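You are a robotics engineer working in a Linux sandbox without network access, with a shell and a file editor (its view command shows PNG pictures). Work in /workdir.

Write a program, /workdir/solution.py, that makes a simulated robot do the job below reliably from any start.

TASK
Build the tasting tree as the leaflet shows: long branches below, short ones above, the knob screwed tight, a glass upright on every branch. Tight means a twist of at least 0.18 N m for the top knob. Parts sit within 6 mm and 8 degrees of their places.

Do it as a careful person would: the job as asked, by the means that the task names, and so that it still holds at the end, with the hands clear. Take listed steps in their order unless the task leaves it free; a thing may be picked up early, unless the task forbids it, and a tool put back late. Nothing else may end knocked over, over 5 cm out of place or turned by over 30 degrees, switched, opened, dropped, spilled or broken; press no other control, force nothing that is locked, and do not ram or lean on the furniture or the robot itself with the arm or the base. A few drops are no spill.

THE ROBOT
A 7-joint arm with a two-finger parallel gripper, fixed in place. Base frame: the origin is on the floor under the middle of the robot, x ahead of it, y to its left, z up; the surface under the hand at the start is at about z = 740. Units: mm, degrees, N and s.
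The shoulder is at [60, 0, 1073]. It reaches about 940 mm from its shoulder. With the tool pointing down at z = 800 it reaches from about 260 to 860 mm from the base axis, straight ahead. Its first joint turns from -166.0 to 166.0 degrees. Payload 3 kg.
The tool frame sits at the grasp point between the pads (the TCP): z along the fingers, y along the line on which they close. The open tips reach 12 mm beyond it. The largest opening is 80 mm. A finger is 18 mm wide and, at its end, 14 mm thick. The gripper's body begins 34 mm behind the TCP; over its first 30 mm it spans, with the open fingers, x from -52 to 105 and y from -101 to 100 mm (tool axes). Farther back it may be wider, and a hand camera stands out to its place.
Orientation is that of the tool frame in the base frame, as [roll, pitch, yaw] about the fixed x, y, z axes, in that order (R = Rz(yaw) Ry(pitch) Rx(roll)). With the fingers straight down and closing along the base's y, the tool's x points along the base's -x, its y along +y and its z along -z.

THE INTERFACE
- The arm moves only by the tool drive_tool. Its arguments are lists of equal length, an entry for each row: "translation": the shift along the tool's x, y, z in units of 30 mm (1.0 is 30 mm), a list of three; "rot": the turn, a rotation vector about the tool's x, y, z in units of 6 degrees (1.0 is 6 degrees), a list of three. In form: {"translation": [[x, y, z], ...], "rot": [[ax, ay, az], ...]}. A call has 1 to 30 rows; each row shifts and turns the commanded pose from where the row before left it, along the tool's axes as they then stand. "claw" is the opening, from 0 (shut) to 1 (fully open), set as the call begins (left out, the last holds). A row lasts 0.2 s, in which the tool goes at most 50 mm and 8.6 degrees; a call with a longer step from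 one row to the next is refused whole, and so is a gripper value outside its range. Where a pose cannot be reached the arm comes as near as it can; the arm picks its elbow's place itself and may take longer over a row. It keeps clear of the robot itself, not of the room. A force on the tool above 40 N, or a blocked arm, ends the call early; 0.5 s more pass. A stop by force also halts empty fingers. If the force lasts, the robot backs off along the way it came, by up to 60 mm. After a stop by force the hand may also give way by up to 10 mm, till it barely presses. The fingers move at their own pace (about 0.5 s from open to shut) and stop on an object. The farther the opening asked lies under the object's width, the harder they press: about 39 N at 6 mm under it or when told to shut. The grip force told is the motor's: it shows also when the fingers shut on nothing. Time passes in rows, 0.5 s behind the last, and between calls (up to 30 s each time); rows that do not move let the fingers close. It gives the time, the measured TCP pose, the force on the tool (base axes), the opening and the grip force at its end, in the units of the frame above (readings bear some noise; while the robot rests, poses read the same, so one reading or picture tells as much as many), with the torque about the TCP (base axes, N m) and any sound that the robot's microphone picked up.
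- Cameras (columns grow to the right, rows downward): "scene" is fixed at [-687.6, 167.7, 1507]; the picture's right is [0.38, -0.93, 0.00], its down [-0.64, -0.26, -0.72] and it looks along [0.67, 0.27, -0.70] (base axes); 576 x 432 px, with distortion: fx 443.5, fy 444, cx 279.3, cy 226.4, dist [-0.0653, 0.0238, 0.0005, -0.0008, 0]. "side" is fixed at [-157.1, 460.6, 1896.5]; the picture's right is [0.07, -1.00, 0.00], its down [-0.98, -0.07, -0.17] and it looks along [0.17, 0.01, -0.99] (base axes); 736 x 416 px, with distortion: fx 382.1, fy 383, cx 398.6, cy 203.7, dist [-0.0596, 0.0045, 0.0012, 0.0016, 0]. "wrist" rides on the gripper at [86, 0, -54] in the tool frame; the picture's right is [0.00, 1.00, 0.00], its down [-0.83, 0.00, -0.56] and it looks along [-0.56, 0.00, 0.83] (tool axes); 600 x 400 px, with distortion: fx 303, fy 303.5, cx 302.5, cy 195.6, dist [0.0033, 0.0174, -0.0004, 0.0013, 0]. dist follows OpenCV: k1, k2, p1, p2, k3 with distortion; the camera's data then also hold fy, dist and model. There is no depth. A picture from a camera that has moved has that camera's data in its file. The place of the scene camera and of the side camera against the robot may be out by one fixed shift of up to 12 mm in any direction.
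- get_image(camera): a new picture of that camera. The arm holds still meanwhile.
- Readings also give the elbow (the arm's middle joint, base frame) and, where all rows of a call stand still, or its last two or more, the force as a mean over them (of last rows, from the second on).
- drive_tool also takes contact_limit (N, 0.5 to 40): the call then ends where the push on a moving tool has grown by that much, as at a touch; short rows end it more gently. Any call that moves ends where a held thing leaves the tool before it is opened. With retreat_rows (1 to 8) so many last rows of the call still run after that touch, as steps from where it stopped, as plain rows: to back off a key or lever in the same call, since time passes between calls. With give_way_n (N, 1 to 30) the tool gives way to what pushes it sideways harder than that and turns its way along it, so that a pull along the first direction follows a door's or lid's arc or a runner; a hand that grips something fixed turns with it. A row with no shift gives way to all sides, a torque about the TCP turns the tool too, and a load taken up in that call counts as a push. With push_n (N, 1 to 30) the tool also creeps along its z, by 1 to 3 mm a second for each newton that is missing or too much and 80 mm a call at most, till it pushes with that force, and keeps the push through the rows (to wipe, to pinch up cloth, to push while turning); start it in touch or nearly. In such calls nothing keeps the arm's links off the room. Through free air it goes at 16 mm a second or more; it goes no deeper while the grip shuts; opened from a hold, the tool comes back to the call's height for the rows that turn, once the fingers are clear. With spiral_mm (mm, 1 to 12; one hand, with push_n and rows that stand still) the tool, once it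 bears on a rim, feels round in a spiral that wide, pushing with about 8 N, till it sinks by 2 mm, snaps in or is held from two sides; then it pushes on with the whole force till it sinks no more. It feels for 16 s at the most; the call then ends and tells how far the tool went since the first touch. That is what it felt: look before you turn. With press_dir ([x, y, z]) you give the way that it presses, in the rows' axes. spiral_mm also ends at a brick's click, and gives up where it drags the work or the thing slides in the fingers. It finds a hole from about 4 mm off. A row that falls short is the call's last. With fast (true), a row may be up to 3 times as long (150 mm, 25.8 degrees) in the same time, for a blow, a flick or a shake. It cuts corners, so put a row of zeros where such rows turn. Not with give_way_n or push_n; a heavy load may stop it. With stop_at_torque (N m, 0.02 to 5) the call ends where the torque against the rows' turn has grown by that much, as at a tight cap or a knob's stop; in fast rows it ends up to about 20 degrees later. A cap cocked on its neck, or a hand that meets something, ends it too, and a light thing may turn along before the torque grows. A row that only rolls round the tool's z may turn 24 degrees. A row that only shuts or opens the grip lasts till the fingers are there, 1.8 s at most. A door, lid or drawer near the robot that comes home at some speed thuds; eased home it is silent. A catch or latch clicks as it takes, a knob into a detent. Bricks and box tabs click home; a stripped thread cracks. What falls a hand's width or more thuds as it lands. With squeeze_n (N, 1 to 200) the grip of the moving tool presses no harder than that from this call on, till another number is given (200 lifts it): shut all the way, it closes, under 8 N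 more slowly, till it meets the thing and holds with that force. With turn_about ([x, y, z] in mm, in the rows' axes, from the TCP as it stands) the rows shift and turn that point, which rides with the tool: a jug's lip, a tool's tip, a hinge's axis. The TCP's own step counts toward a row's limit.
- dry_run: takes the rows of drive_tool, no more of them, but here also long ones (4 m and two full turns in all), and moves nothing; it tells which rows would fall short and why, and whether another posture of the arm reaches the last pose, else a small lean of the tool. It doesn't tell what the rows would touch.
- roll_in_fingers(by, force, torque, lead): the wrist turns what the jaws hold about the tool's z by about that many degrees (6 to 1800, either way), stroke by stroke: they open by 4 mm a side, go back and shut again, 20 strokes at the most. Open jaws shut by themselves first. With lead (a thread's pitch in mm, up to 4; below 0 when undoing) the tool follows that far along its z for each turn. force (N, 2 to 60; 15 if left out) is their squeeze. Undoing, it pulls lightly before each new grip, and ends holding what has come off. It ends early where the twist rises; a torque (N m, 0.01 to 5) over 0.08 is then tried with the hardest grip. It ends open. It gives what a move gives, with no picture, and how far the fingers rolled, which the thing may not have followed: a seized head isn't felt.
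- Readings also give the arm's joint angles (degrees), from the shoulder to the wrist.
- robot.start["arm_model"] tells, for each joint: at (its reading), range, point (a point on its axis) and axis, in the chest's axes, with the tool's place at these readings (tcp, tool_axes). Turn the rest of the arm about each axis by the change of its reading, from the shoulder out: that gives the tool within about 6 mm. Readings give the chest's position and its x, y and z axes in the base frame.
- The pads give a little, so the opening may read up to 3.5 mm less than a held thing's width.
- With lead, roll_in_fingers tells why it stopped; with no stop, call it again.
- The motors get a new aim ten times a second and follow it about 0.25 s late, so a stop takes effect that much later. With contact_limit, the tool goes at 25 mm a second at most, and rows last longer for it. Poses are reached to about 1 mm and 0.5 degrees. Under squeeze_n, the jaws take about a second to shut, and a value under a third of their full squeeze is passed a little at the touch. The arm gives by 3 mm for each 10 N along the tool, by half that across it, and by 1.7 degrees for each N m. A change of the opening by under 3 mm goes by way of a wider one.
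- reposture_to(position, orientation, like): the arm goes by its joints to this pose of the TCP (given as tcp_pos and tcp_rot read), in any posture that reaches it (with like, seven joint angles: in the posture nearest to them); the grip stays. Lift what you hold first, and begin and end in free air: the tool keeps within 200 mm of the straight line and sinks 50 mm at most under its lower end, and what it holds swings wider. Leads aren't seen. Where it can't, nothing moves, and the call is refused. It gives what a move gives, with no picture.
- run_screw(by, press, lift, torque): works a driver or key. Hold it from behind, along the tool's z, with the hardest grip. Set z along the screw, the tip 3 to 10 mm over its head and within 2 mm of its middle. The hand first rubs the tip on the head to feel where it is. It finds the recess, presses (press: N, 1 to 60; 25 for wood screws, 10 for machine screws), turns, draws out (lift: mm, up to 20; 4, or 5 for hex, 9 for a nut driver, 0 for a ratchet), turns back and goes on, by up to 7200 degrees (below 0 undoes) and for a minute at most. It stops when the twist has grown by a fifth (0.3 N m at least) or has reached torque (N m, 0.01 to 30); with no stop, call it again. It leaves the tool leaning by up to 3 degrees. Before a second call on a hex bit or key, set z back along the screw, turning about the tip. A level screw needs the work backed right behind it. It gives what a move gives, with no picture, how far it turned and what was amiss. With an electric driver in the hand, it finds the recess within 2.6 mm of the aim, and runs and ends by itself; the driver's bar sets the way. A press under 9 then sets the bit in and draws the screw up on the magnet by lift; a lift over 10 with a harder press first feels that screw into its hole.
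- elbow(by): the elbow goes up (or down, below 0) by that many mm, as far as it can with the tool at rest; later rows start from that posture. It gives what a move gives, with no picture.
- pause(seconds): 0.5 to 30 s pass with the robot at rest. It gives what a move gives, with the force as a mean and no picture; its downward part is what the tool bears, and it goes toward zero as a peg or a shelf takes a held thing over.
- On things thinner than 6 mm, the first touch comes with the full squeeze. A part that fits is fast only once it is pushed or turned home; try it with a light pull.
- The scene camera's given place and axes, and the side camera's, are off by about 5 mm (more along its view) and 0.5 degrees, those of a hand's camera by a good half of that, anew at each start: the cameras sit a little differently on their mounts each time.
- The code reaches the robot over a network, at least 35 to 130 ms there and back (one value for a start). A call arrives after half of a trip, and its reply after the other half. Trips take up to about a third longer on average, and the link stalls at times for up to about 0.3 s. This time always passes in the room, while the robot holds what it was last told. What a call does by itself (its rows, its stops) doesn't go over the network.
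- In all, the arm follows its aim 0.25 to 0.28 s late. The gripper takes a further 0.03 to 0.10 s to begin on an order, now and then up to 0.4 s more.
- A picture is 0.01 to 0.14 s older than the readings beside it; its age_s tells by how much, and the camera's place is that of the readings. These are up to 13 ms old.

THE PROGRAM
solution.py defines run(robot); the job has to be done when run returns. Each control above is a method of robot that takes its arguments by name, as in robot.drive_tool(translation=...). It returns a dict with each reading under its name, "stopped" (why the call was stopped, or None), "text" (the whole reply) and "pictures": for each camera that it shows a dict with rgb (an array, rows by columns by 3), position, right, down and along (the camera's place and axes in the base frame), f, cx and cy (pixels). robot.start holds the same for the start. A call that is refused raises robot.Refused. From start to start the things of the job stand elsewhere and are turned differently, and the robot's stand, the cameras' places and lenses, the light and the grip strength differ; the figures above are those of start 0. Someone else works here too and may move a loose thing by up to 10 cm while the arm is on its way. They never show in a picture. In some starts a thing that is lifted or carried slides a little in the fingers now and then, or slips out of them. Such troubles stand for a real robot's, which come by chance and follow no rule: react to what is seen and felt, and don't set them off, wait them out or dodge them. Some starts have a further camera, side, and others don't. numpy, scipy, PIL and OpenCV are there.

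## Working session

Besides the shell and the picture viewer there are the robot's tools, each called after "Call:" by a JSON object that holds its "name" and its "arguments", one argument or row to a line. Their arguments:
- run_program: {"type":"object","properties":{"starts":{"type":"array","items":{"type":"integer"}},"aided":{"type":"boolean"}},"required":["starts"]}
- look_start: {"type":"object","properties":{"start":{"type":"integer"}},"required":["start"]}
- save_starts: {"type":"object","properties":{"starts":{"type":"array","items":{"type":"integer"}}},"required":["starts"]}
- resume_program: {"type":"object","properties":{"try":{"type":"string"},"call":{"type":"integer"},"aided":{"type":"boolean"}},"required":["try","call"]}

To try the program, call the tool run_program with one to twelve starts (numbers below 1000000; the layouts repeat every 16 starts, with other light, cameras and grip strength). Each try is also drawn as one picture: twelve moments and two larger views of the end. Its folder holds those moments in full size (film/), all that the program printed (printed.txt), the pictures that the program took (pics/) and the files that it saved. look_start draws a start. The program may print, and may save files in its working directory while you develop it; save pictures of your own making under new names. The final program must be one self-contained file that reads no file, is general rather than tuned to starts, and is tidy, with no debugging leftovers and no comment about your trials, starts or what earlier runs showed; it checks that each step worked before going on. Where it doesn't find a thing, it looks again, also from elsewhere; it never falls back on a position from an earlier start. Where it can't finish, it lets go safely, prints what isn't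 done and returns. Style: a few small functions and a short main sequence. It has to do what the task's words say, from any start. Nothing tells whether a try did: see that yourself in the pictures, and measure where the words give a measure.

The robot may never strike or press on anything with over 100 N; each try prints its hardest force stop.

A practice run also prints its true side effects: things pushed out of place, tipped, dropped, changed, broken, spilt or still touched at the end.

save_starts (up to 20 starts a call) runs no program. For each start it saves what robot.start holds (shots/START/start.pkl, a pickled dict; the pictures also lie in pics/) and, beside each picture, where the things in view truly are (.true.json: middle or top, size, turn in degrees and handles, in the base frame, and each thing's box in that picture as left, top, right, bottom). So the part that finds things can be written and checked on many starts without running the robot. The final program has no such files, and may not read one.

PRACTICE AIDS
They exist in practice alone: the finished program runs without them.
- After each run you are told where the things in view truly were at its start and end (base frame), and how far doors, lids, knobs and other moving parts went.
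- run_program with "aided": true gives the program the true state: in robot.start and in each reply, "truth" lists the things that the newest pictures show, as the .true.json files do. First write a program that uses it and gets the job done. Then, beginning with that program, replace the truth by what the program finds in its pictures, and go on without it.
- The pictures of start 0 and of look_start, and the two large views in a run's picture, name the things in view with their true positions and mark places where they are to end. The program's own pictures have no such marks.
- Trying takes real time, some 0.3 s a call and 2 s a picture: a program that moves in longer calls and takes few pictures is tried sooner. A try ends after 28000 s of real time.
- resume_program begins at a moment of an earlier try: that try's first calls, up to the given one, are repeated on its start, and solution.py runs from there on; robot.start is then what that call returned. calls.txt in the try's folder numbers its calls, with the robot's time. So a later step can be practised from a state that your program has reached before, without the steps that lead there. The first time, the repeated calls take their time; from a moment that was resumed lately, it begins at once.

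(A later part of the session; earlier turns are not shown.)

```bash
cd /workdir; wc -l src/*.py; cat src/d_plan.py src/f_choose.py
```

```text
  295 src/a_geometry.py
  173 src/b_vision.py
  266 src/b_vision2.py
  132 src/c_arm.py
  157 src/d_plan.py
  258 src/e_cell.py
  192 src/f_choose.py
  310 src/g_steps.py
  128 src/h_main.py
 1911 total
# ---------------------------------------------------------------- room for the hand

PALM = [Box((-24, 24), (-102, 102), (-34, -60)), Box((-32, 32), (-104, 104), (-60, -125)),
        Box((-53, -24), (-17, 17), (-36, -80)), Box((74, 106), (-15, 15), (-45, -84)),
        Box((24, 80), (-7, 7), (-62, -100)), Box((-45, 45), (-45, 45), (-100, -270)),
        Box((-30, 30), (-92, 92), (-105, -165))]
FOREARM = Box((-55, 390), (-85, 85), (-52, 52))
UPPER_ARM_LENGTH, FOREARM_LENGTH = 326.6, 392.8
HOVER, LEAST_GAP = 60.0, 2.0
LOW_TOP, HIGH_TOP = TABLE_Z + 150, TABLE_Z + 295


def forearm_of(hand):
    """The forearm's frame, from the wrist towards the elbow, and the reach that the arm has to spare."""
    shoulder, back = np.r_[SHOULDER, SHOULDER_Z], apply(hand, [0, 0, -210])
    inward = shoulder - back - hand[:3, 2] * ((shoulder - back) @ hand[:3, 2])
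    wrist = back + 88 * inward / np.linalg.norm(inward)
    span = np.linalg.norm(shoulder - wrist)
    bend = np.arccos(min((span ** 2 + FOREARM_LENGTH ** 2 - UPPER_ARM_LENGTH ** 2) / (2 * span * FOREARM_LENGTH), 1))
    rise = np.degrees(bend + np.arcsin((shoulder - wrist)[2] / span))
    frame = shift(*wrist, rz=bearing(shoulder - wrist)) @ shift(ry=-rise)
    return frame, UPPER_ARM_LENGTH + FOREARM_LENGTH - span


def past_mast(forearm):
    """By how much the arm has swung too far for its elbow to keep off the robot's camera mast."""
    elbow = apply(forearm, [FOREARM_LENGTH, 0, 0])
    return max(azimuth(forearm) - np.interp(elbow[2], (1340, 1390), (140, 111)), 0)


def within_reach(hand):
    """The pose, drawn in if the arm would be stretched, and swung back from the mast."""
    while forearm_of(hand)[1] < 8:
        hand = shift(*(SHOULDER - hand[:2, 3]) / 200) @ hand
    return shift(*SHOULDER, rz=-past_mast(forearm_of(hand)[0])) @ shift(*-SHOULDER) @ hand


class Room:
    """The free space that some parts leave for the wide open hand, or for the hand as it grips a kind of part."""

    def __init__(self, parts, kind=None):
        pads = fingers(HANDLING[kind].opening, HANDLING[kind].width) if kind else fingers(80)
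        self.cloud = np.vstack([part.cloud for part in parts])
        self.boxes = np.array([(box.frame[:3, 3], box.half) for box in PALM + pads])
        self.corners, self.tips = (np.vstack([box.corners for box in some]) for some in (PALM, pads))

    def gap(self, hand):
        x, y, z = local = hand[:3, :3].T @ (self.cloud - hand[:3, 3]).T
        near = local[:, (np.abs(x - 25) < 100) & (np.abs(y) < 125) & (z < 30), None]
        outside = np.maximum(np.abs(near - self.boxes[:, 0].T[:, None]) - self.boxes[:, 1].T[:, None], 0)
        high = self.cloud[self.cloud[:, 2] > hand[2, 3] + 40]
        return min(np.sqrt((outside ** 2).sum(0).min(initial=400)), apply(hand, self.corners)[:, 2].min() - TABLE_Z,
                   FOREARM.gap(apply(inverse(forearm_of(hand)[0]), high)).min(initial=99) - 5)

    def gap_round(self, kind, pose):
        local = apply(inverse(pose), self.cloud)
        return SHAPES[kind].gap(local[np.abs(local).max(1) < 140]).min(initial=30)

    def gap_over(self, kind, pose):
        """The least gap round a part that is lifted straight up from a pose."""
        return min(self.gap_round(kind, raised(pose, height)) for height in range(10, 200, 12))

    def cost(self, hand, top=LOW_TOP):
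        """How awkward a pose is, with the way back from it and the way up to a height; infinite if it cannot be."""
        hover, gap = backed(hand, HOVER), 30
        if apply(hand, self.tips)[:, 2].min() < TABLE_Z or abs(hand[2, 1]) > 0.6:
            return np.inf
        forearms = [forearm_of(pose) for pose in (hand, hover, at_height(hand, top))]
        spare, crook = np.min([(spare, -frame[:3, 2] @ hand[:3, 2]) for frame, spare in forearms], axis=0)
        mast = max(past_mast(forearm_of(at_height(pose, max(pose[2, 3], LOW_TOP)))[0]) for pose in (hand, hover))
        if spare < 0 or crook < -0.2 or mast > 4:
            return np.inf
        for pose in [hand, backed(hand, 25), hover] + [raised(hand, by) for by in (25, 70, 125)] + [raised(hover, 55)]:
            gap = min(gap, self.gap(pose))
            if gap < LEAST_GAP:
                return np.inf
        turn = abs(wrist_turn(hand) - 50)
        return (0.25 * max(14 - gap, 0) ** 2 + turn / 40 + max(turn - 145, 0) / 3 + max(30 - spare, 0) / 3
                + 25 * max(0.35 - crook, 0) + 20 * abs(hand[2, 1]) + mast + past_mast(forearms[-1][0]) / 4)


# ---------------------------------------------------------------- the leaflet's steps

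class Handling(NamedTuple):
    grips: list      # hand poses in the part's frame, the best first
    turns: range     # the turns about its upright that leave the part the same
    width: float     # between the pads
    opening: float   # of the fingers on their way to and from the part
    entry: float     # how high over its seat the part first meets the tree
    creep: float     # mm a row, from there down
    stop: float = 0  # how high over its seat the hand's way down ends
    pace: float = 38  # mm a row, while it is carried


def grips(point, headings, leans=(0, 10, -12, 20, -24, 30, -36, 40, -48, 50, -60)):
    return [hand_at(point, heading, lean) for lean in leans for heading in headings]


def bar_grips(*spots):
    return [grip for x, z in spots for grip in grips((x, 0, z), (180, 0))]


ANY_TURN = range(0, 360, 15)
HANDLING = {
    "foot": Handling(grips((0, 0, 150), [45]), range(0, 360, 90), 7.3, 30, 0, 1.5),
    "long branch": Handling(bar_grips((45, 24), (52, 29), (30, 29)), range(1), 5.1, 20, 19, 1.1),
    "short branch": Handling(bar_grips((22, 26), (25, 29), (8, 29)), range(1), 5.1, 20, 19, 1.1),
    "sleeve": Handling(grips((0, 0, 64), [0]), ANY_TURN, 23, 46, 105, 3.0, 15, 25),
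    "hub": Handling(grips((0, 0, 16), range(0, 90, 15)), range(0, 360, 90), 59, 80, 35, 1.5),
    "knob": Handling(grips((0, 0, 24), [0]), ANY_TURN, 27, 50, 11, 1.5, 6.5, 25),
    "glass": Handling(grips((0, 0, 60), [0]), ANY_TURN, 51, 70, 10, 1.5),
}
WAISTS = {"sleeve": (6, 0, 50), "knob": (4.5, 0, 25), "glass": (2, 0, 50)}
LEVEL_LEANS = ((0, -90), (180, 90), (0, -105), (180, 75), (0, -120), (180, 60), (180, 105), (0, -135), (180, 45))
RAISING_GRIPS = {kind: grips(point, [0], (-66, -74, -56)) for kind, point in WAISTS.items()}
LEVEL_GRIPS = {kind: [hand_at(point, heading, lean) for heading, lean in LEVEL_LEANS] for kind, point in WAISTS.items()}
LEVEL_GRIPS["sleeve"] += [raised(grip, by) for by in (10, -38) for grip in LEVEL_GRIPS["sleeve"]]
RIM_GRIPS = {kind: [turn @ hand_at((dish + 23.3, 0, z), heading, lean) for z, lean in ((17, 0), (19.5, -20))
                    for turn in yaws((0, 120, -120, 30, -30, 90, -90, 60, -60), dish) for heading in (90, -90)]
             for kind, dish in DISH_AT.items()}
PEG_GRIPS = [backed(hand_at((0, 0, 6), heading * side, lean), 6) for side in (1, -1)
             for heading, lean in ((90, 92), (-90, -110), (-90, -130), (90, 118), (-90, -146))]
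UPSIDE_DOWN_GRIPS = {"knob": grips((4.5, 0, 20), [0], (-125, -135)), **dict.fromkeys(DISH_AT, PEG_GRIPS)}
ON_ITS_SIDE = {"sleeve": shift(-35, 0, 11.9, ry=90), "knob": shift(-20, 0, 13.8, ry=90),
               "glass": shift(-40, 0, 19.1, ry=84.2)}


class Place:
    """Where a part belongs, in the foot's frame; `pose` is where it was seen once it is there."""

    def __init__(self, kind, offset, on=None):
        self.kind, self.offset, self.on, self.pose = kind, offset, on, None

    @property
    def seat(self):
        if self.on is None:
            return self.offset
        return (self.on.seat if self.on.pose is None else self.on.pose) @ self.offset


def leaflet_steps():
    """The places to be filled, step by step."""
    def branches(kind, level, on=None):
        return [Place(kind, shift(rz=90 * k) @ shift(SOCKET_RADIUS, 0, level - PEG), on) for k in range(4)]

    def glasses(branches):
        return [Place("glass", shift(DISH_AT[on.kind], 0, DISH_FLOOR), on) for on in branches]

    hub = Place("hub", shift(z=UPPER_HUB_TOP - 24, rz=45))
    long, short = branches("long branch", LOWER_HUB_TOP), branches("short branch", 24, hub)
    return [long, [Place("sleeve", shift(z=LOWER_HUB_TOP))], [hub], [Place("knob", shift(z=UPPER_HUB_TOP))],
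            short, glasses(long), glasses(short)]


def tree_shape(members):
    """The foot with parts on it, given as kinds with poses."""
    return Shape([Placed(SHAPES[kind], pose) for kind, pose in [("foot", np.eye(4))] + members])
# ---------------------------------------------------------------- choosing how to move a part

class Plan(NamedTuple):
    grip: np.ndarray   # the hand in the part's frame
    pick: np.ndarray   # the part's pose, in the like turn that goes with the grip
    index: int         # of the seat
    turn: np.ndarray   # of the part on that seat


def ranked(room, kind, poses, grip, top=LOW_TOP):
    """Costs, indices and turns of the poses at which a part can be held in a grip, the best first."""
    options = [(room.cost(pose @ turn @ grip, top), index, turn)
               for index, pose in enumerate(poses) for turn in yaws(HANDLING[kind].turns)]
    return sorted((option for option in options if option[0] < np.inf), key=lambda option: option[0])


def upside_down(part):
    return part.kind in UPSIDE_DOWN_GRIPS and tilt_of(part.pose) > 120


def lying(part):
    return tilt_of(part.pose) > 45


def on_edge(part):
    return lying(part) and part.kind not in ROUND and not upside_down(part)


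def grips_for(part):
    if upside_down(part):
        return UPSIDE_DOWN_GRIPS[part.kind]
    return RAISING_GRIPS[part.kind] if part.kind in ROUND and lying(part) else HANDLING[part.kind].grips


def opening_for(part):
    """Beside the peg of a short branch there is little room for a finger."""
    return 12.5 if part.kind == "short branch" and upside_down(part) else HANDLING[part.kind].opening


def mounting_grips(part):
    """On the tree a branch needs the camera outside."""
    return [grip for grip in grips_for(part) if not (part.kind in DISH_AT and grip[0, 0] < 0)]


def make_plan(cell, part, seats, grips, loose):
    """The easiest way to bring a part to one of some seats that avoids the loose parts given."""
    room, options = Room([cell.leaflet, cell.tree] + loose, part.kind), []
    taken = [bool(loose) and Room(loose).gap_round(part.kind, seat) < 5 for seat in seats]
    for rank, grip in enumerate(grips):
        picks = ranked(room, part.kind, [part.pose], grip)
        puts = picks and [put for put in ranked(room, part.kind, seats, grip, HIGH_TOP) if not taken[put[1]]]
        if puts:
            options.append((picks[0][0] + puts[0][0] + 6 * rank / len(grips), grip, picks, puts))
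        if len(options) > 2 and min(option[0] for option in options) < 4:
            break
    cell.unwind()
    for _, grip, picks, puts in sorted(options, key=lambda option: option[0])[:8]:
        for _, _, turn in (picks[::2] + picks[1::2])[:8]:
            hand = part.pose @ turn @ grip
            fetch = cell.climb(backed(hand, HOVER), cell.level())[::-1] + [hand, at_height(hand, LOW_TOP)]
            if cell.can_pass(fetch):
                for _, index, seated in puts[:6]:
                    goal = seats[index] @ seated @ grip
                    if cell.can_pass([fetch[-1], at_height(goal, HIGH_TOP), goal, backed(goal, HOVER)]):
                        return Plan(grip, part.pose @ turn, index, seated)
                break
    return None


def blockers(part, plan, seat, loose):
    """The loose parts that are in the way of a plan."""
    rooms = [(other, Room([other], part.kind)) for other in loose]
    return [other for other, room in rooms if room.gap_round(part.kind, seat) < 5
            or room.cost(plan.pick @ plan.grip) + room.cost(seat @ plan.turn @ plan.grip) == np.inf]


def crowded_out(cell, part, as_last=False):
    """Whether the tree would come too near a loose part, or leave no way to grip it as first or last of its kind."""
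    places = list(itertools.chain(*cell.steps))
    own = [index for index, place in enumerate(places) if place.kind == part.kind]
    whole, then = (Part("foot", cell.tree.pose, tree_shape([(place.kind, place.seat) for place in some]))
                   for some in (places, places[:own[-1] + 1 if as_last else own[0]]))
    room = Room([cell.leaflet, then], part.kind)
    if Room([whole]).gap_round(part.kind, part.pose) < 6 or room.gap_over(part.kind, part.pose) < 6:
        return True
    return not any(room.cost(part.pose @ turn @ grip) < 35
                   for grip in mounting_grips(part) for turn in yaws(HANDLING[part.kind].turns))


def hemmed_in(cell, pose):
    """Whether the leaflet or the arm's reach would keep the hand from some place of a tree at this pose."""
    members = []
    for step in cell.steps:
        kind = step[0].kind
        room = Room([cell.leaflet, Part("foot", pose, tree_shape(members))], kind)
        hands = [turn @ grip for grip in mounting_grips(Part(kind, pose)) for turn in yaws(HANDLING[kind].turns)
                 if grip[2, 2] < -0.85]
        for place in step:
            seat = raised(pose @ place.seat, HANDLING[kind].stop)
            if Room([cell.leaflet]).gap_over(kind, seat) < 3 or all(
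                    room.cost(seat @ hand, HIGH_TOP) == np.inf for hand in hands):
                return True
        members += [(kind, place.seat) for place in step]
    return False


def can_grip(cell, part, foot):
    room = Room([cell.leaflet, Part("foot", foot)], part.kind)
    return any(ranked(room, part.kind, [part.pose], grip) for grip in grips_for(part))


def way_to_room(cell, stuck):
    """The shortest free shift of the bare foot that gives room for the tree and to grip some parts, or None."""
    room, foot = Room(cell.besides(cell.tree)), cell.tree.pose
    for way in sorted(mesh(120, 15.0), key=np.linalg.norm):
        if (all(room.gap_round("foot", shift(*way * t) @ foot) > 4 for t in (0.25, 0.5, 0.75, 1))
                and inset(cell.table, (foot[:3, 3] + way)[None])[0] > 90
                and all(all(can_grip(cell, part, pose) for part in stuck) and not hemmed_in(cell, pose)
                        for pose in (shift(*way) @ foot, shift(*0.75 * way) @ foot))):
            return way
    return None


def free_spots(cell, part, away_from):
    """Roomy spots of the table, well away from some points and easy to reach, the best first; x points outwards."""
    spots = cell.table[:, :2]
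    radius, angle = np.hypot(*(spots - SHOULDER).T), bearing((spots - SHOULDER).T)
    room = KDTree(np.vstack([other.cloud[:, :2] for other in cell.besides(part)])).query(spots)[0]
    merit = np.minimum(room, 150) - 0.03 * np.hypot(*(spots - part.at[:2]).T) - 0.1 * np.abs(radius - 600)
    for point in (cell.tree.at, *away_from):
        merit -= np.maximum(270 - np.hypot(*(spots - point[:2]).T), 0)
    merit[(inset(cell.table, spots) < 75) | (radius < 370) | (radius > 740) | (angle > 118)] = -np.inf
    chosen = [merit.argmax()]
    for index in np.argsort(-merit):
        if merit[index] > merit.max() - 70 and room[index] > 60 and all(
                np.linalg.norm(spots[index] - spots[other]) > 55 for other in chosen):
            chosen.append(index)
    return [shift(*cell.table[index], rz=angle[index]) for index in chosen[:8]]


def parkings(cell, part, away_from=()):
    """Seats on a free spot with the grips for them: upright, or else on its side and handy to be stood up."""
    spots = free_spots(cell, part, away_from)
    if part.parked > 2:
        return []
    middle = shift(-0.6 * DISH_AT.get(part.kind, 0))
    if part.kind in DISH_AT and upside_down(part):
        return [([spot @ turn @ middle @ shift(z=height, rx=side * roll) for spot in spots[:3] for side in (1, -1)
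                  for turn in yaws(range(0, 360, 30))], PEG_GRIPS) for roll, height in ((60, 21.4), (88, 24.7))]
    if part.kind in DISH_AT:
        seats = [spots[0] @ turn @ middle for turn in yaws(range(120, 361, 30))]
        return [(seats, grips_for(part)), (seats, RIM_GRIPS[part.kind])]
    if not (part.kind in ROUND and lying(part)):
        return [(spots[:1], grips_for(part))]
    on_its_side = [spots[0] @ turn @ ON_ITS_SIDE[part.kind] for turn in yaws(range(-30, 181, 30))]
    if upside_down(part):
        return [(on_its_side, grips_for(part))]
    return [(spots, grips_for(part))] + [(on_its_side[3:], LEVEL_GRIPS[part.kind])] * (not part.parked)


def tipping_line(cell, part):
    """Points for the fingertips that tip a flat part from its edge onto its base, and where it will then lie."""
    middle = apply(part.pose, [DISH_AT.get(part.kind, 0), 0, 6])
    frame = shift(*middle[:2], cell.tree.at[2], rz=bearing(part.pose[:3, 2]))
    return apply(frame, [(55, 0, 34), (15, 0, 48), (-25, 0, 48), (-62, 0, 48)]), part.middle - 15 * frame[:3, 0]


def sliding_lines(cell, part, loose):
    """Points for the fingertips that slide or roll a lying part to where it can be gripped, and that spot."""
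    room = Room([cell.leaflet, cell.tree] + loose, part.kind)
    for length, turn in itertools.product((50, 100), range(0, 360, 30)):
        frame = shift(*part.middle, rz=bearing(part.pose[:3, 2]) + turn)
        poses = [shift(*frame[:3, 0] * length * share) @ part.pose for share in (0.25, 0.5, 0.75, 1)]
        spot, cloud = apply(frame, [length, 0, 0]), apply(inverse(frame), part.cloud)
        if (inset(cell.table, spot[None])[0] > 80 and all(room.gap_round(part.kind, pose) > -3 for pose in poses)
                and any(ranked(room, part.kind, poses[-1:], grip) for grip in LEVEL_GRIPS.get(part.kind, PEG_GRIPS))):
            for side in (0, cloud[:, 1].min() + 8, cloud[:, 1].max() - 8):
                tail = cloud[np.abs(cloud[:, 1] - side) < 25, 0].min()
                yield apply(frame, [(x, side, 6) for x in np.linspace(tail - 28, tail - 12 + length, 4)]), spot


def pushing_stroke(cell, part, loose):
    """The way for the shut fingers that pushes a lying part, clear of the loose parts given, and the part's spot."""
    room = Room([cell.leaflet, cell.tree] + loose, "short branch")
    for points, spot in [tipping_line(cell, part)] if on_edge(part) else sliding_lines(cell, part, loose):
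        strokes = [[hand_at(point, bearing(points[0] - points[-1]) + turn, lean) for point in points]
                   for lean in (0, -20, 20, -40) for turn in range(0, 360, 45)]
        costs = [max(room.cost(hand) for hand in stroke) + index / 8 for index, stroke in enumerate(strokes)]
        for index in np.argsort(costs)[:4]:
            if costs[index] < np.inf and cell.can_pass([at_height(strokes[index][0], cell.level())] + strokes[index]):
                return strokes[index], spot
    return [], None
```

```bash
cd /workdir; cat src/g_steps.py src/h_main.py; cat t22.py
```

```text
# ---------------------------------------------------------------- handling parts

PITCH, TWIST, ROLL_FROM = 1.25, 0.26, 150.0


def check_hold(arm, kind):
    if abs(arm.opening - HANDLING[kind].width) > 4.5:
        raise Trouble("the %s is not between the fingers" % kind)


def check_grip(cell, view):
    """Takes the held part's pose in the fingers from a picture; it may have slid or swung there."""
    kind, rated = cell.held.kind, []
    check_hold(cell.arm, kind)
    shape = Shape([Placed(SHAPES[kind], inverse(cell.grip))])
    slides = mesh(12, 1.0, np.array([[0, 0, 1.0], view.hand[:3, 0] / 2])) - [0, 0, 9]
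    for swings in ([], [0], range(-36, 37, 3)):
        held = Part(kind, view.hand, shape)
        if swings:
            scan(held, [view], [], slides, [shift(ry=angle) for angle in swings])
        fit(held, [view], play=(3, 0.5, 3, 0.5, 4, 1), reaches=(8, 6, 4, 3, 2))
        score = support(held, [view])[0]
        moved = distance(held.pose, view.hand) + np.linalg.norm(turn_of(inverse(view.hand) @ held.pose))
        rated.append((score - 0.003 * moved - 0.015 * bool(swings), score, held.pose @ inverse(cell.grip)))
        print("   hyp", len(swings), round(score, 2), round(moved, 1))  #dev
        if rated[0][1] > 0.6:
            break
    _, score, pose = max(rated, key=lambda rating: rating[0])
    trace("inhand", cell.held, Part(kind, pose), [view], [])  #dev
    if score < 0.35:
        raise Trouble("the %s is not seen in the fingers" % kind)
    cell.held.pose, cell.grip = pose, inverse(pose) @ view.hand


def align(arm, goal):
    """Steps up to a pose till the hand stands there well."""
    for _ in range(3):
        if not arm.move(goal, 4.0, still=2, contact_limit=6):
            raise Trouble("the hand met something")
        if np.linalg.norm((arm.pose - goal)[:2, 3]) < 0.9:
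            return


def reach_for(cell, part, grip):
    """Brings the open fingers round a part, after a look at it from close by; gives the hand's goal."""
    arm = cell.arm
    if not cell.travel(backed(part.pose @ grip, HOVER), claw=opening_for(part) / 80):
        raise Trouble("the %s is out of reach" % part.kind)
    views = [cell.look()]
    if not cell.refit(part, views) or part.kind in DISH_AT and is_other_length(part, views, cell.besides(part)):
        raise Trouble("the %s is not where it was" % part.kind)
    goal = part.pose @ grip
    if not arm.follow(glide(arm.aim, backed(goal, 35), 5.0, ease=False)
                      + glide(backed(goal, 35), goal, 5.0, ease=False) + [goal], contact_limit=4):
        raise Trouble("the hand met something on its way to the %s" % part.kind)
    return goal


def pick(cell, part, plan):
    arm = cell.arm
    cell.doubted, part.pose = part, plan.pick
    goal = reach_for(cell, part, plan.grip)
    arm.shut(GENTLE_SQUEEZE if part.kind == "glass" else FULL_SQUEEZE)
    tell(cell, "shut", goal)  #dev
    check_hold(arm, part.kind)
    cell.loose.remove(part)
    cell.held, cell.grip, cell.origin = part, inverse(part.pose) @ arm.pose, goal
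    cell.grip[:3, 3] -= cell.grip[:3, 1] * (cell.grip[:3, 1] @ (cell.grip - plan.grip)[:3, 3])
    if not arm.move(raised(arm.aim, 20), 5.0, contact_limit=8):
        cell.held = None
        raise Trouble("the %s did not come up" % part.kind)
    cell.doubted = None
    check_hold(arm, part.kind)


def back_off(arm):
    arm.follow(glide(arm.aim, backed(arm.aim, 20), 5.0, ease=False)
               + glide(backed(arm.aim, 20), backed(arm.aim, HOVER), 15.0))


def release(cell):
    cell.arm.rest(4, claw=HANDLING[cell.held.kind].opening / 80)
    cell.held = None
    back_off(cell.arm)


def set_down(cell, goal):
    """Stands the held part on the table, where the hand's pose for that is about known."""
    arm = cell.arm
    if not cell.travel(raised(goal, 85)):
        raise Trouble("the place for the %s is out of reach" % cell.held.kind)
    if arm.move(raised(goal, 8), 5.0, contact_limit=4):
        arm.move(raised(goal, -8), 1.5, contact_limit=3)
    tell(cell, "set down", goal)  #dev
    release(cell)


def move_to(cell, part, seat, plan):
    print("Moving a %s to a free spot." % part.kind)
    pick(cell, part, plan)
    if part.fallen:
        check_grip(cell, cell.look_from(raised(seat @ cell.grip, 85)))
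    set_down(cell, seat @ cell.grip)
    part.pose, part.fallen, part.parked = seat, tilt_of(seat) > 45, part.parked + 1
    cell.loose.append(part)
    if not cell.refit(part, [cell.look()]):
        raise Trouble("the %s did not stay where it was put" % part.kind)


def park(cell, part, away_from=()):
    """Puts a loose part on a free spot of the table; tells whether there was a way to do that."""
    for seats, grips in parkings(cell, part, away_from):
        plan = make_plan(cell, part, seats, grips, cell.others(part))
        if plan:
            move_to(cell, part, seats[plan.index] @ plan.turn, plan)
            return True
    return False


def push(cell, part, stroke, spot):
    """Pushes a lying part that cannot be gripped as it is towards a spot, and sees how it has come to lie."""
    print("Pushing a lying %s." % part.kind)
    arm = cell.arm
    if not cell.travel(backed(stroke[0], HOVER), claw=0.0):
        raise Trouble("the %s is out of reach" % part.kind)
    stroke = [arm.aim] + stroke
    arm.follow([pose for a, b in zip(stroke, stroke[1:]) for pose in glide(a, b, 5.0, ease=False)], contact_limit=8)
    tell(cell, "tipped", stroke[-1])  #dev
    back_off(arm)
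    cell.loose.remove(part)
    cell.examine(spot)


def shift_foot(cell, way):
    """Carries the bare foot by its rod, just off the table."""
    arm, foot, grip = cell.arm, cell.tree, HANDLING["foot"].grips[0]
    options = ranked(Room(cell.besides(foot), "foot"), "foot", [foot.pose], grip)
    if not options:
        raise Trouble("the foot cannot be gripped")
    print("Moving the foot to where the tree has room.")
    start = reach_for(cell, foot, options[0][2] @ grip)
    arm.shut()
    check_hold(arm, "foot")
    end = shift(*way) @ start
    if arm.follow(glide(start, raised(start, 12), 2.0) + [shift(*way * t) @ raised(start, 12)
                                                          for t in np.linspace(0, 1, 20)]):
        tell(cell, "carried", end)  #dev
        arm.move(raised(end, -5), 1.5, contact_limit=12)
    tell(cell, "foot down", end)  #dev
    arm.rest(4, claw=HANDLING["foot"].opening / 80)
    back_off(arm)
    foot.pose = shift(*way) @ foot.pose
    cell.inspect()


def look_at_tree(cell, hand):
    """From beside the pose, where the held part hides little, checks the grip and the tree's place."""
    room = Room([cell.leaflet])
    sides = [within_reach(at_height(hand, cell.level()) @ shift(y=side)) for side in (-125, 125)]
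    view = cell.look_from(min(sides, key=lambda side: room.cost(side) + distance(side, cell.arm.aim) / 100))
    check_grip(cell, view)
    known = cell.tree.pose
    if not cell.refit(cell.tree, [view], 8.0):
        raise Trouble("the tree is not where it was")
    if distance(cell.tree.pose, known) < 2 and abs(turn_of(inverse(known) @ cell.tree.pose)[2]) < 1.5:
        cell.tree.pose = known


def way_left(cell, seat):
    """How far the held part has yet to go down."""
    return (cell.arm.pose @ inverse(cell.grip) - seat)[2, 3] - HANDLING[cell.held.kind].stop


def press_down(cell, seat, limit):
    """Sets the held part upright where it is, and presses it down, giving way to the sides."""
    arm, kind = cell.arm, cell.held.kind
    upright = seat @ shift(ry=-0.7 * (kind in DISH_AT))
    upright[:3, 3] = (arm.aim @ inverse(cell.grip))[:3, 3]
    end = at_height(upright, seat[2, 3] + HANDLING[kind].stop - 4)
    poses = glide(upright @ cell.grip, end @ cell.grip, HANDLING[kind].creep, ease=False)
    arm.follow(poses + poses[-1:], give_way_n=1, contact_limit=limit)
    tell(cell, "pushed", seat @ cell.grip)  #dev
    check_hold(arm, kind)


def push_home(cell, seat):
    """Pushes the held part down, feeling for the hole where it gets no farther; tells whether it is home."""
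    arm, way = cell.arm, HANDLING[cell.held.kind]
    height, spirals = np.inf, 0 if cell.held.kind == "glass" else 2
    for limit in (4, 6, 6, 6, 6, 6):
        press_down(cell, seat, limit)
        stuck = way_left(cell, seat) > height - 6
        if way_left(cell, seat) < (min(4.5, (way.entry - way.stop) / 2) if stuck else 2.2):
            return True
        if stuck and not spirals:
            return False
        if stuck:
            spirals -= 1
            arm.rest(5, 1.0, push_n=4, spiral_mm=4, press_dir=(-arm.aim[2, :3]).tolist())
            tell(cell, "spiral", seat @ cell.grip)  #dev
        height = way_left(cell, seat)
        if np.linalg.norm((arm.pose @ inverse(cell.grip) - seat)[:2, 3]) > 7:
            return False
        if height < 2.2:
            return True
    return False


def has_room(cell, seat):
    """Whether the hand, as it now holds the part, can bring it all the way to its seat."""
    kind = cell.held.kind
    return Room([cell.leaflet, cell.tree], kind).gap(raised(seat @ cell.grip, HANDLING[kind].stop)) > 0


def insert(cell, seat):
    """Pushes the held part home; a branch may swing in the fingers and jam, so it is looked at and pushed on."""
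    for _ in range(3):
        if not push_home(cell, seat):
            return False
        if cell.held.kind not in DISH_AT:
            return True
        check_grip(cell, cell.look())
        print("  way left %.1f" % way_left(cell, seat))  #dev
        if way_left(cell, seat) < 3.8:
            return True
        if way_left(cell, seat) > 12 or not has_room(cell, seat):
            return False
    return False


def lower(cell, seat):
    """Brings the held part down on its seat, or else up again; tells whether it is home."""
    arm, kind = cell.arm, cell.held.kind
    entry = HANDLING[kind].entry
    if not has_room(cell, seat):
        raise Trouble("the %s has moved too far in the fingers" % kind)
    if not cell.travel(raised(seat @ cell.grip, max(cell.level() - (seat @ cell.grip)[2, 3], entry + 8))):
        raise Trouble("the place of the %s is out of reach" % kind)
    if not arm.move(raised(seat @ cell.grip, entry + 8), 5.0, contact_limit=5):
        raise Trouble("the %s met something over the tree" % kind)
    view = cell.look()
    check_grip(cell, view)
    print("  tree under the hand %.2f/%d" % support(cell.tree, [view], [cell.held]))  #dev
    if support(cell.tree, [view], [cell.held])[0] < 0.25:
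        raise Trouble("the tree is not under the hand")
    align(arm, raised(seat @ cell.grip, entry + 4))
    if insert(cell, seat):
        return True
    arm.move(raised(arm.aim, seat[2, 3] + entry + 8 - (arm.aim @ inverse(cell.grip))[2, 3]), 3.0)
    return False


def mount(cell, part, place, plan):
    """Fetches a part, puts it in its place on the tree, and checks that it sits there."""
    pick(cell, part, plan)
    for _ in range(3):
        look_at_tree(cell, cell.tree.pose @ place.seat @ plan.turn @ cell.grip)
        if lower(cell, cell.tree.pose @ place.seat @ plan.turn):
            release(cell)
            if not cell.check(place, [cell.look()]):
                raise Trouble("the %s does not sit in its place" % part.kind)
            return
    raise Trouble("the %s would not go in" % part.kind)


def takes_twist(arm):
    """Whether the knob, turned slowly in the hardest grip, stands up to the twist that counts as tight."""
    arm.shut(trust=1.0)
    check_hold(arm, "knob")
    start = arm.pose  #dev
    print("  torque", arm.reply["torque"])  #dev
    arm.follow([arm.aim @ shift(rz=0.4 * row) for row in range(1, 31)], stop_at_torque=TWIST)
    print("  twist", arm.reply["torque"], arm.reply["stopped"], six(inverse(start) @ arm.pose), arm.reply["text"][-200:])  #dev
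    return "torque" in (arm.reply["stopped"] or "")


def roll_tight(cell):
    """Starts the gripped knob on its thread, and rolls it down; tells whether it has become tight."""
    arm = cell.arm
    arm.follow([arm.aim @ shift(rz=min(7.5 * row, 60)) for row in range(1, 11)], 1.0, push_n=4, stop_at_torque=0.1)
    for _ in range(6):
        tell(cell, "roll", cell.tree.pose)  #dev
        arm.note(cell.robot.roll_in_fingers(by=1080, force=15, lead=PITCH, torque=TWIST))
        tell(cell, "roll end", cell.tree.pose)  #dev
        why = arm.reply["stopped"]
        if why and "twist" not in why:
            return False
        if why and takes_twist(arm):
            return True
    return False


def tighten(cell, place):
    """Screws down the knob that stands on the stud, and checks that it has gone down."""
    arm, seat = cell.arm, raised(cell.tree.pose @ place.seat, KNOB_TRAVEL)
    goal = hand_at((seat @ HANDLING["knob"].grips[0])[:3, 3], azimuth(seat) + ROLL_FROM)
    cell.unwind(ROLL_FROM)
    if not cell.travel(backed(goal, 40), claw=0.6):
        raise Trouble("the knob on the tree is out of reach")
    if not cell.check(place, [cell.look()]):
        raise Trouble("the knob is not on the stud")
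    align(arm, goal)
    arm.shut()
    check_hold(arm, "knob")
    cell.tight = roll_tight(cell)
    tell(cell, "rolled", cell.tree.pose)  #dev
    arm.rest(4, 1.0, claw=0.55)
    back_off(arm)
    if not (cell.check(place, [cell.look()]) and cell.tight):
        raise Trouble("the knob is not screwed down tight")
# ---------------------------------------------------------------- the job

MOST_SETBACKS = 10


def make_way(cell, part, seats, grips):
    """Parks a loose part that is in the way of bringing this one to some seats; tells whether one was moved."""
    plan = make_plan(cell, part, seats, grips, [])
    return bool(plan) and any(park(cell, other, (part.at, seats[plan.index][:3, 3]))
                              for other in blockers(part, plan, seats[plan.index], cell.others(part)))


def clear_away(cell, part):
    """Parks a part, and before it what is in the way of that; tells whether it was moved."""
    while not park(cell, part):
        if not any(make_way(cell, part, seats, grips) for seats, grips in parkings(cell, part)):
            return False
    return True


def stand_up(cell, part):
    """Brings a fallen part nearer to standing upright on the table; tells whether there was a way to do that."""
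    if not lying(part):
        return clear_away(cell, part)
    if not on_edge(part) and clear_away(cell, part):
        return True
    stroke, spot = pushing_stroke(cell, part, cell.others(part))
    if stroke:
        push(cell, part, stroke, spot)
        return True
    stroke, _ = pushing_stroke(cell, part, [])
    return any(park(cell, other, [part.at]) for other in cell.others(part)
               if any(Room([other], "short branch").cost(hand) == np.inf for hand in stroke))


def advance(cell):
    """Puts the next part on the tree, or else clears the way for it."""
    places = cell.due()
    kind = places[0].kind
    seats = [raised(cell.tree.pose @ place.seat, HANDLING[kind].stop) for place in places]
    parts = sorted((part for part in cell.loose if part.kind == kind), key=lambda p: distance(p.pose, cell.tree.pose))
    urgent = [part for part in parts if len(parts) > 1 and crowded_out(cell, part, as_last=True)]
    if any(clear_away(cell, part) for part in urgent[1:]):
        return
    for part in sorted(parts, key=lambda part: part not in urgent):
        plan = make_plan(cell, part, seats, mounting_grips(part), cell.others(part))
        if plan:
            mount(cell, part, places[plan.index], plan)
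        if plan or part in urgent and clear_away(cell, part):
            return
    if not any(make_way(cell, part, seats, mounting_grips(part)) or clear_away(cell, part) for part in parts):
        raise Impasse("found no %s that can be brought to the tree" % kind)


def clear_hand(cell):
    """Puts back what is still in the hand, opens it, and lifts it clear."""
    arm = cell.arm
    arm.rest(5)
    if cell.held and arm.opening > 0.6:
        set_down(cell, cell.origin)
    cell.held = None
    arm.rest(3, claw=min(arm.opening + 10, 80) / 80)
    arm.follow(legs(cell.climb(arm.aim, cell.level())))


def stand_all_up(cell):
    for _ in range(5):
        if not any(stand_up(cell, part) for part in list(cell.loose) if part.fallen):
            return


def make_room(cell):
    """Moves what the tree would grow over, or the foot if the tree has no room."""
    for part in list(cell.loose):
        if not part.fallen and crowded_out(cell, part):
            clear_away(cell, part)
    stuck = [part for part in cell.loose if crowded_out(cell, part) and not can_grip(cell, part, cell.tree.pose)]
    if not cell.places(True) and (stuck or hemmed_in(cell, cell.tree.pose)):
        way = way_to_room(cell, stuck)
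        if way is not None:
            shift_foot(cell, way)
            make_room(cell)


def build(cell):
    """Looks at everything afresh, does the steps that are left, and inspects the tree."""
    clear_hand(cell)
    cell.unwind()
    cell.survey()
    cell.doubted = None
    print([p.kind[0] for p in cell.loose])  #dev
    stand_all_up(cell)
    make_room(cell)
    while cell.due():
        save(cell)  #dev
        knob = next((place for place in cell.places(True) if place.kind == "knob"), None)
        if knob and not cell.tight:
            tighten(cell, knob)
        else:
            advance(cell)
    cell.inspect()
    if cell.due():
        raise Trouble("a glass is no longer in its place")
    cell.arm.follow(legs(cell.climb(cell.arm.aim, cell.top() + 150)))


def give_up(cell):
    try:
        clear_hand(cell)
    except (Trouble, cell.robot.Refused) as trouble:
        print("The hand could not be cleared: %s." % trouble)
    left = collections.Counter(place.kind for place in cell.places(False))
    notes = ["%d x %s not in place" % (count, kind) for kind, count in left.items()]
    print("Not done: %s." % ("; ".join(notes + ["the knob is not tight"] * (not cell.tight)) or "the last inspection"))


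def run(robot):
    robot = devlog.Rec(robot)  #dev
    cell, setbacks = Cell(robot), collections.Counter()
    while max(setbacks.values(), default=0) < MOST_SETBACKS:
        try:
            build(cell)
            print("The tree is built, with the knob tight and a glass on every branch.")
            return
        except (Trouble, robot.Refused) as trouble:
            print("Setback: %s." % trouble)
            setbacks[len(cell.places(True))] += 3 if isinstance(trouble, Impasse) else 1
    give_up(cell)
exec(open('lib.py').read());exec(open('ik.py').read())
import glob,time,sys
CASES=[('048_start5000','p11_378'),('048_start5005','p12_362'),('048_start70015','p16_535')]
def load(d,ck):
    c=load_ck(f'runs/{d}/{ck}.ck');c.unwind=lambda *a:None;c.can_pass=lambda g:True
    for p in c.loose: p.fallen=tilt_of(p.pose)>4
    return c
if __name__=='__main__':
  for d,ck in CASES:
    c=load(d,ck);p=[p for p in c.loose if p.fallen][0];room=Room([c.leaflet,c.tree],'glass')
    print(d,p.middle,'r',radius_of(shift(*p.middle)),'axis vs radial',wrap(bearing(p.pose[:3,2])-azimuth(p.pose)),'tree',np.linalg.norm((p.middle-c.tree.at)[:2]),'inset',inset(c.table,p.middle[None]))
    print(' picks',[len(ranked(room,'glass',[p.pose],g)) for g in RAISING_GRIPS['glass']+LEVEL_GRIPS['glass']])
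    print(' plans',[bool(make_plan(c,p,s,g,[])) for s,g in parkings(c,p)])
    ls=list(sliding_lines(c,p,[]));print(' lines',len(ls),sorted({(round(wrap(bearing(l[1]-p.middle)-azimuth(p.pose))),round(np.linalg.norm(l[1]-p.middle))) for l in ls}),bool(pushing_stroke(c,p,[])[0]),bool(pushing_stroke(c,p,c.others(p))[0]))
```

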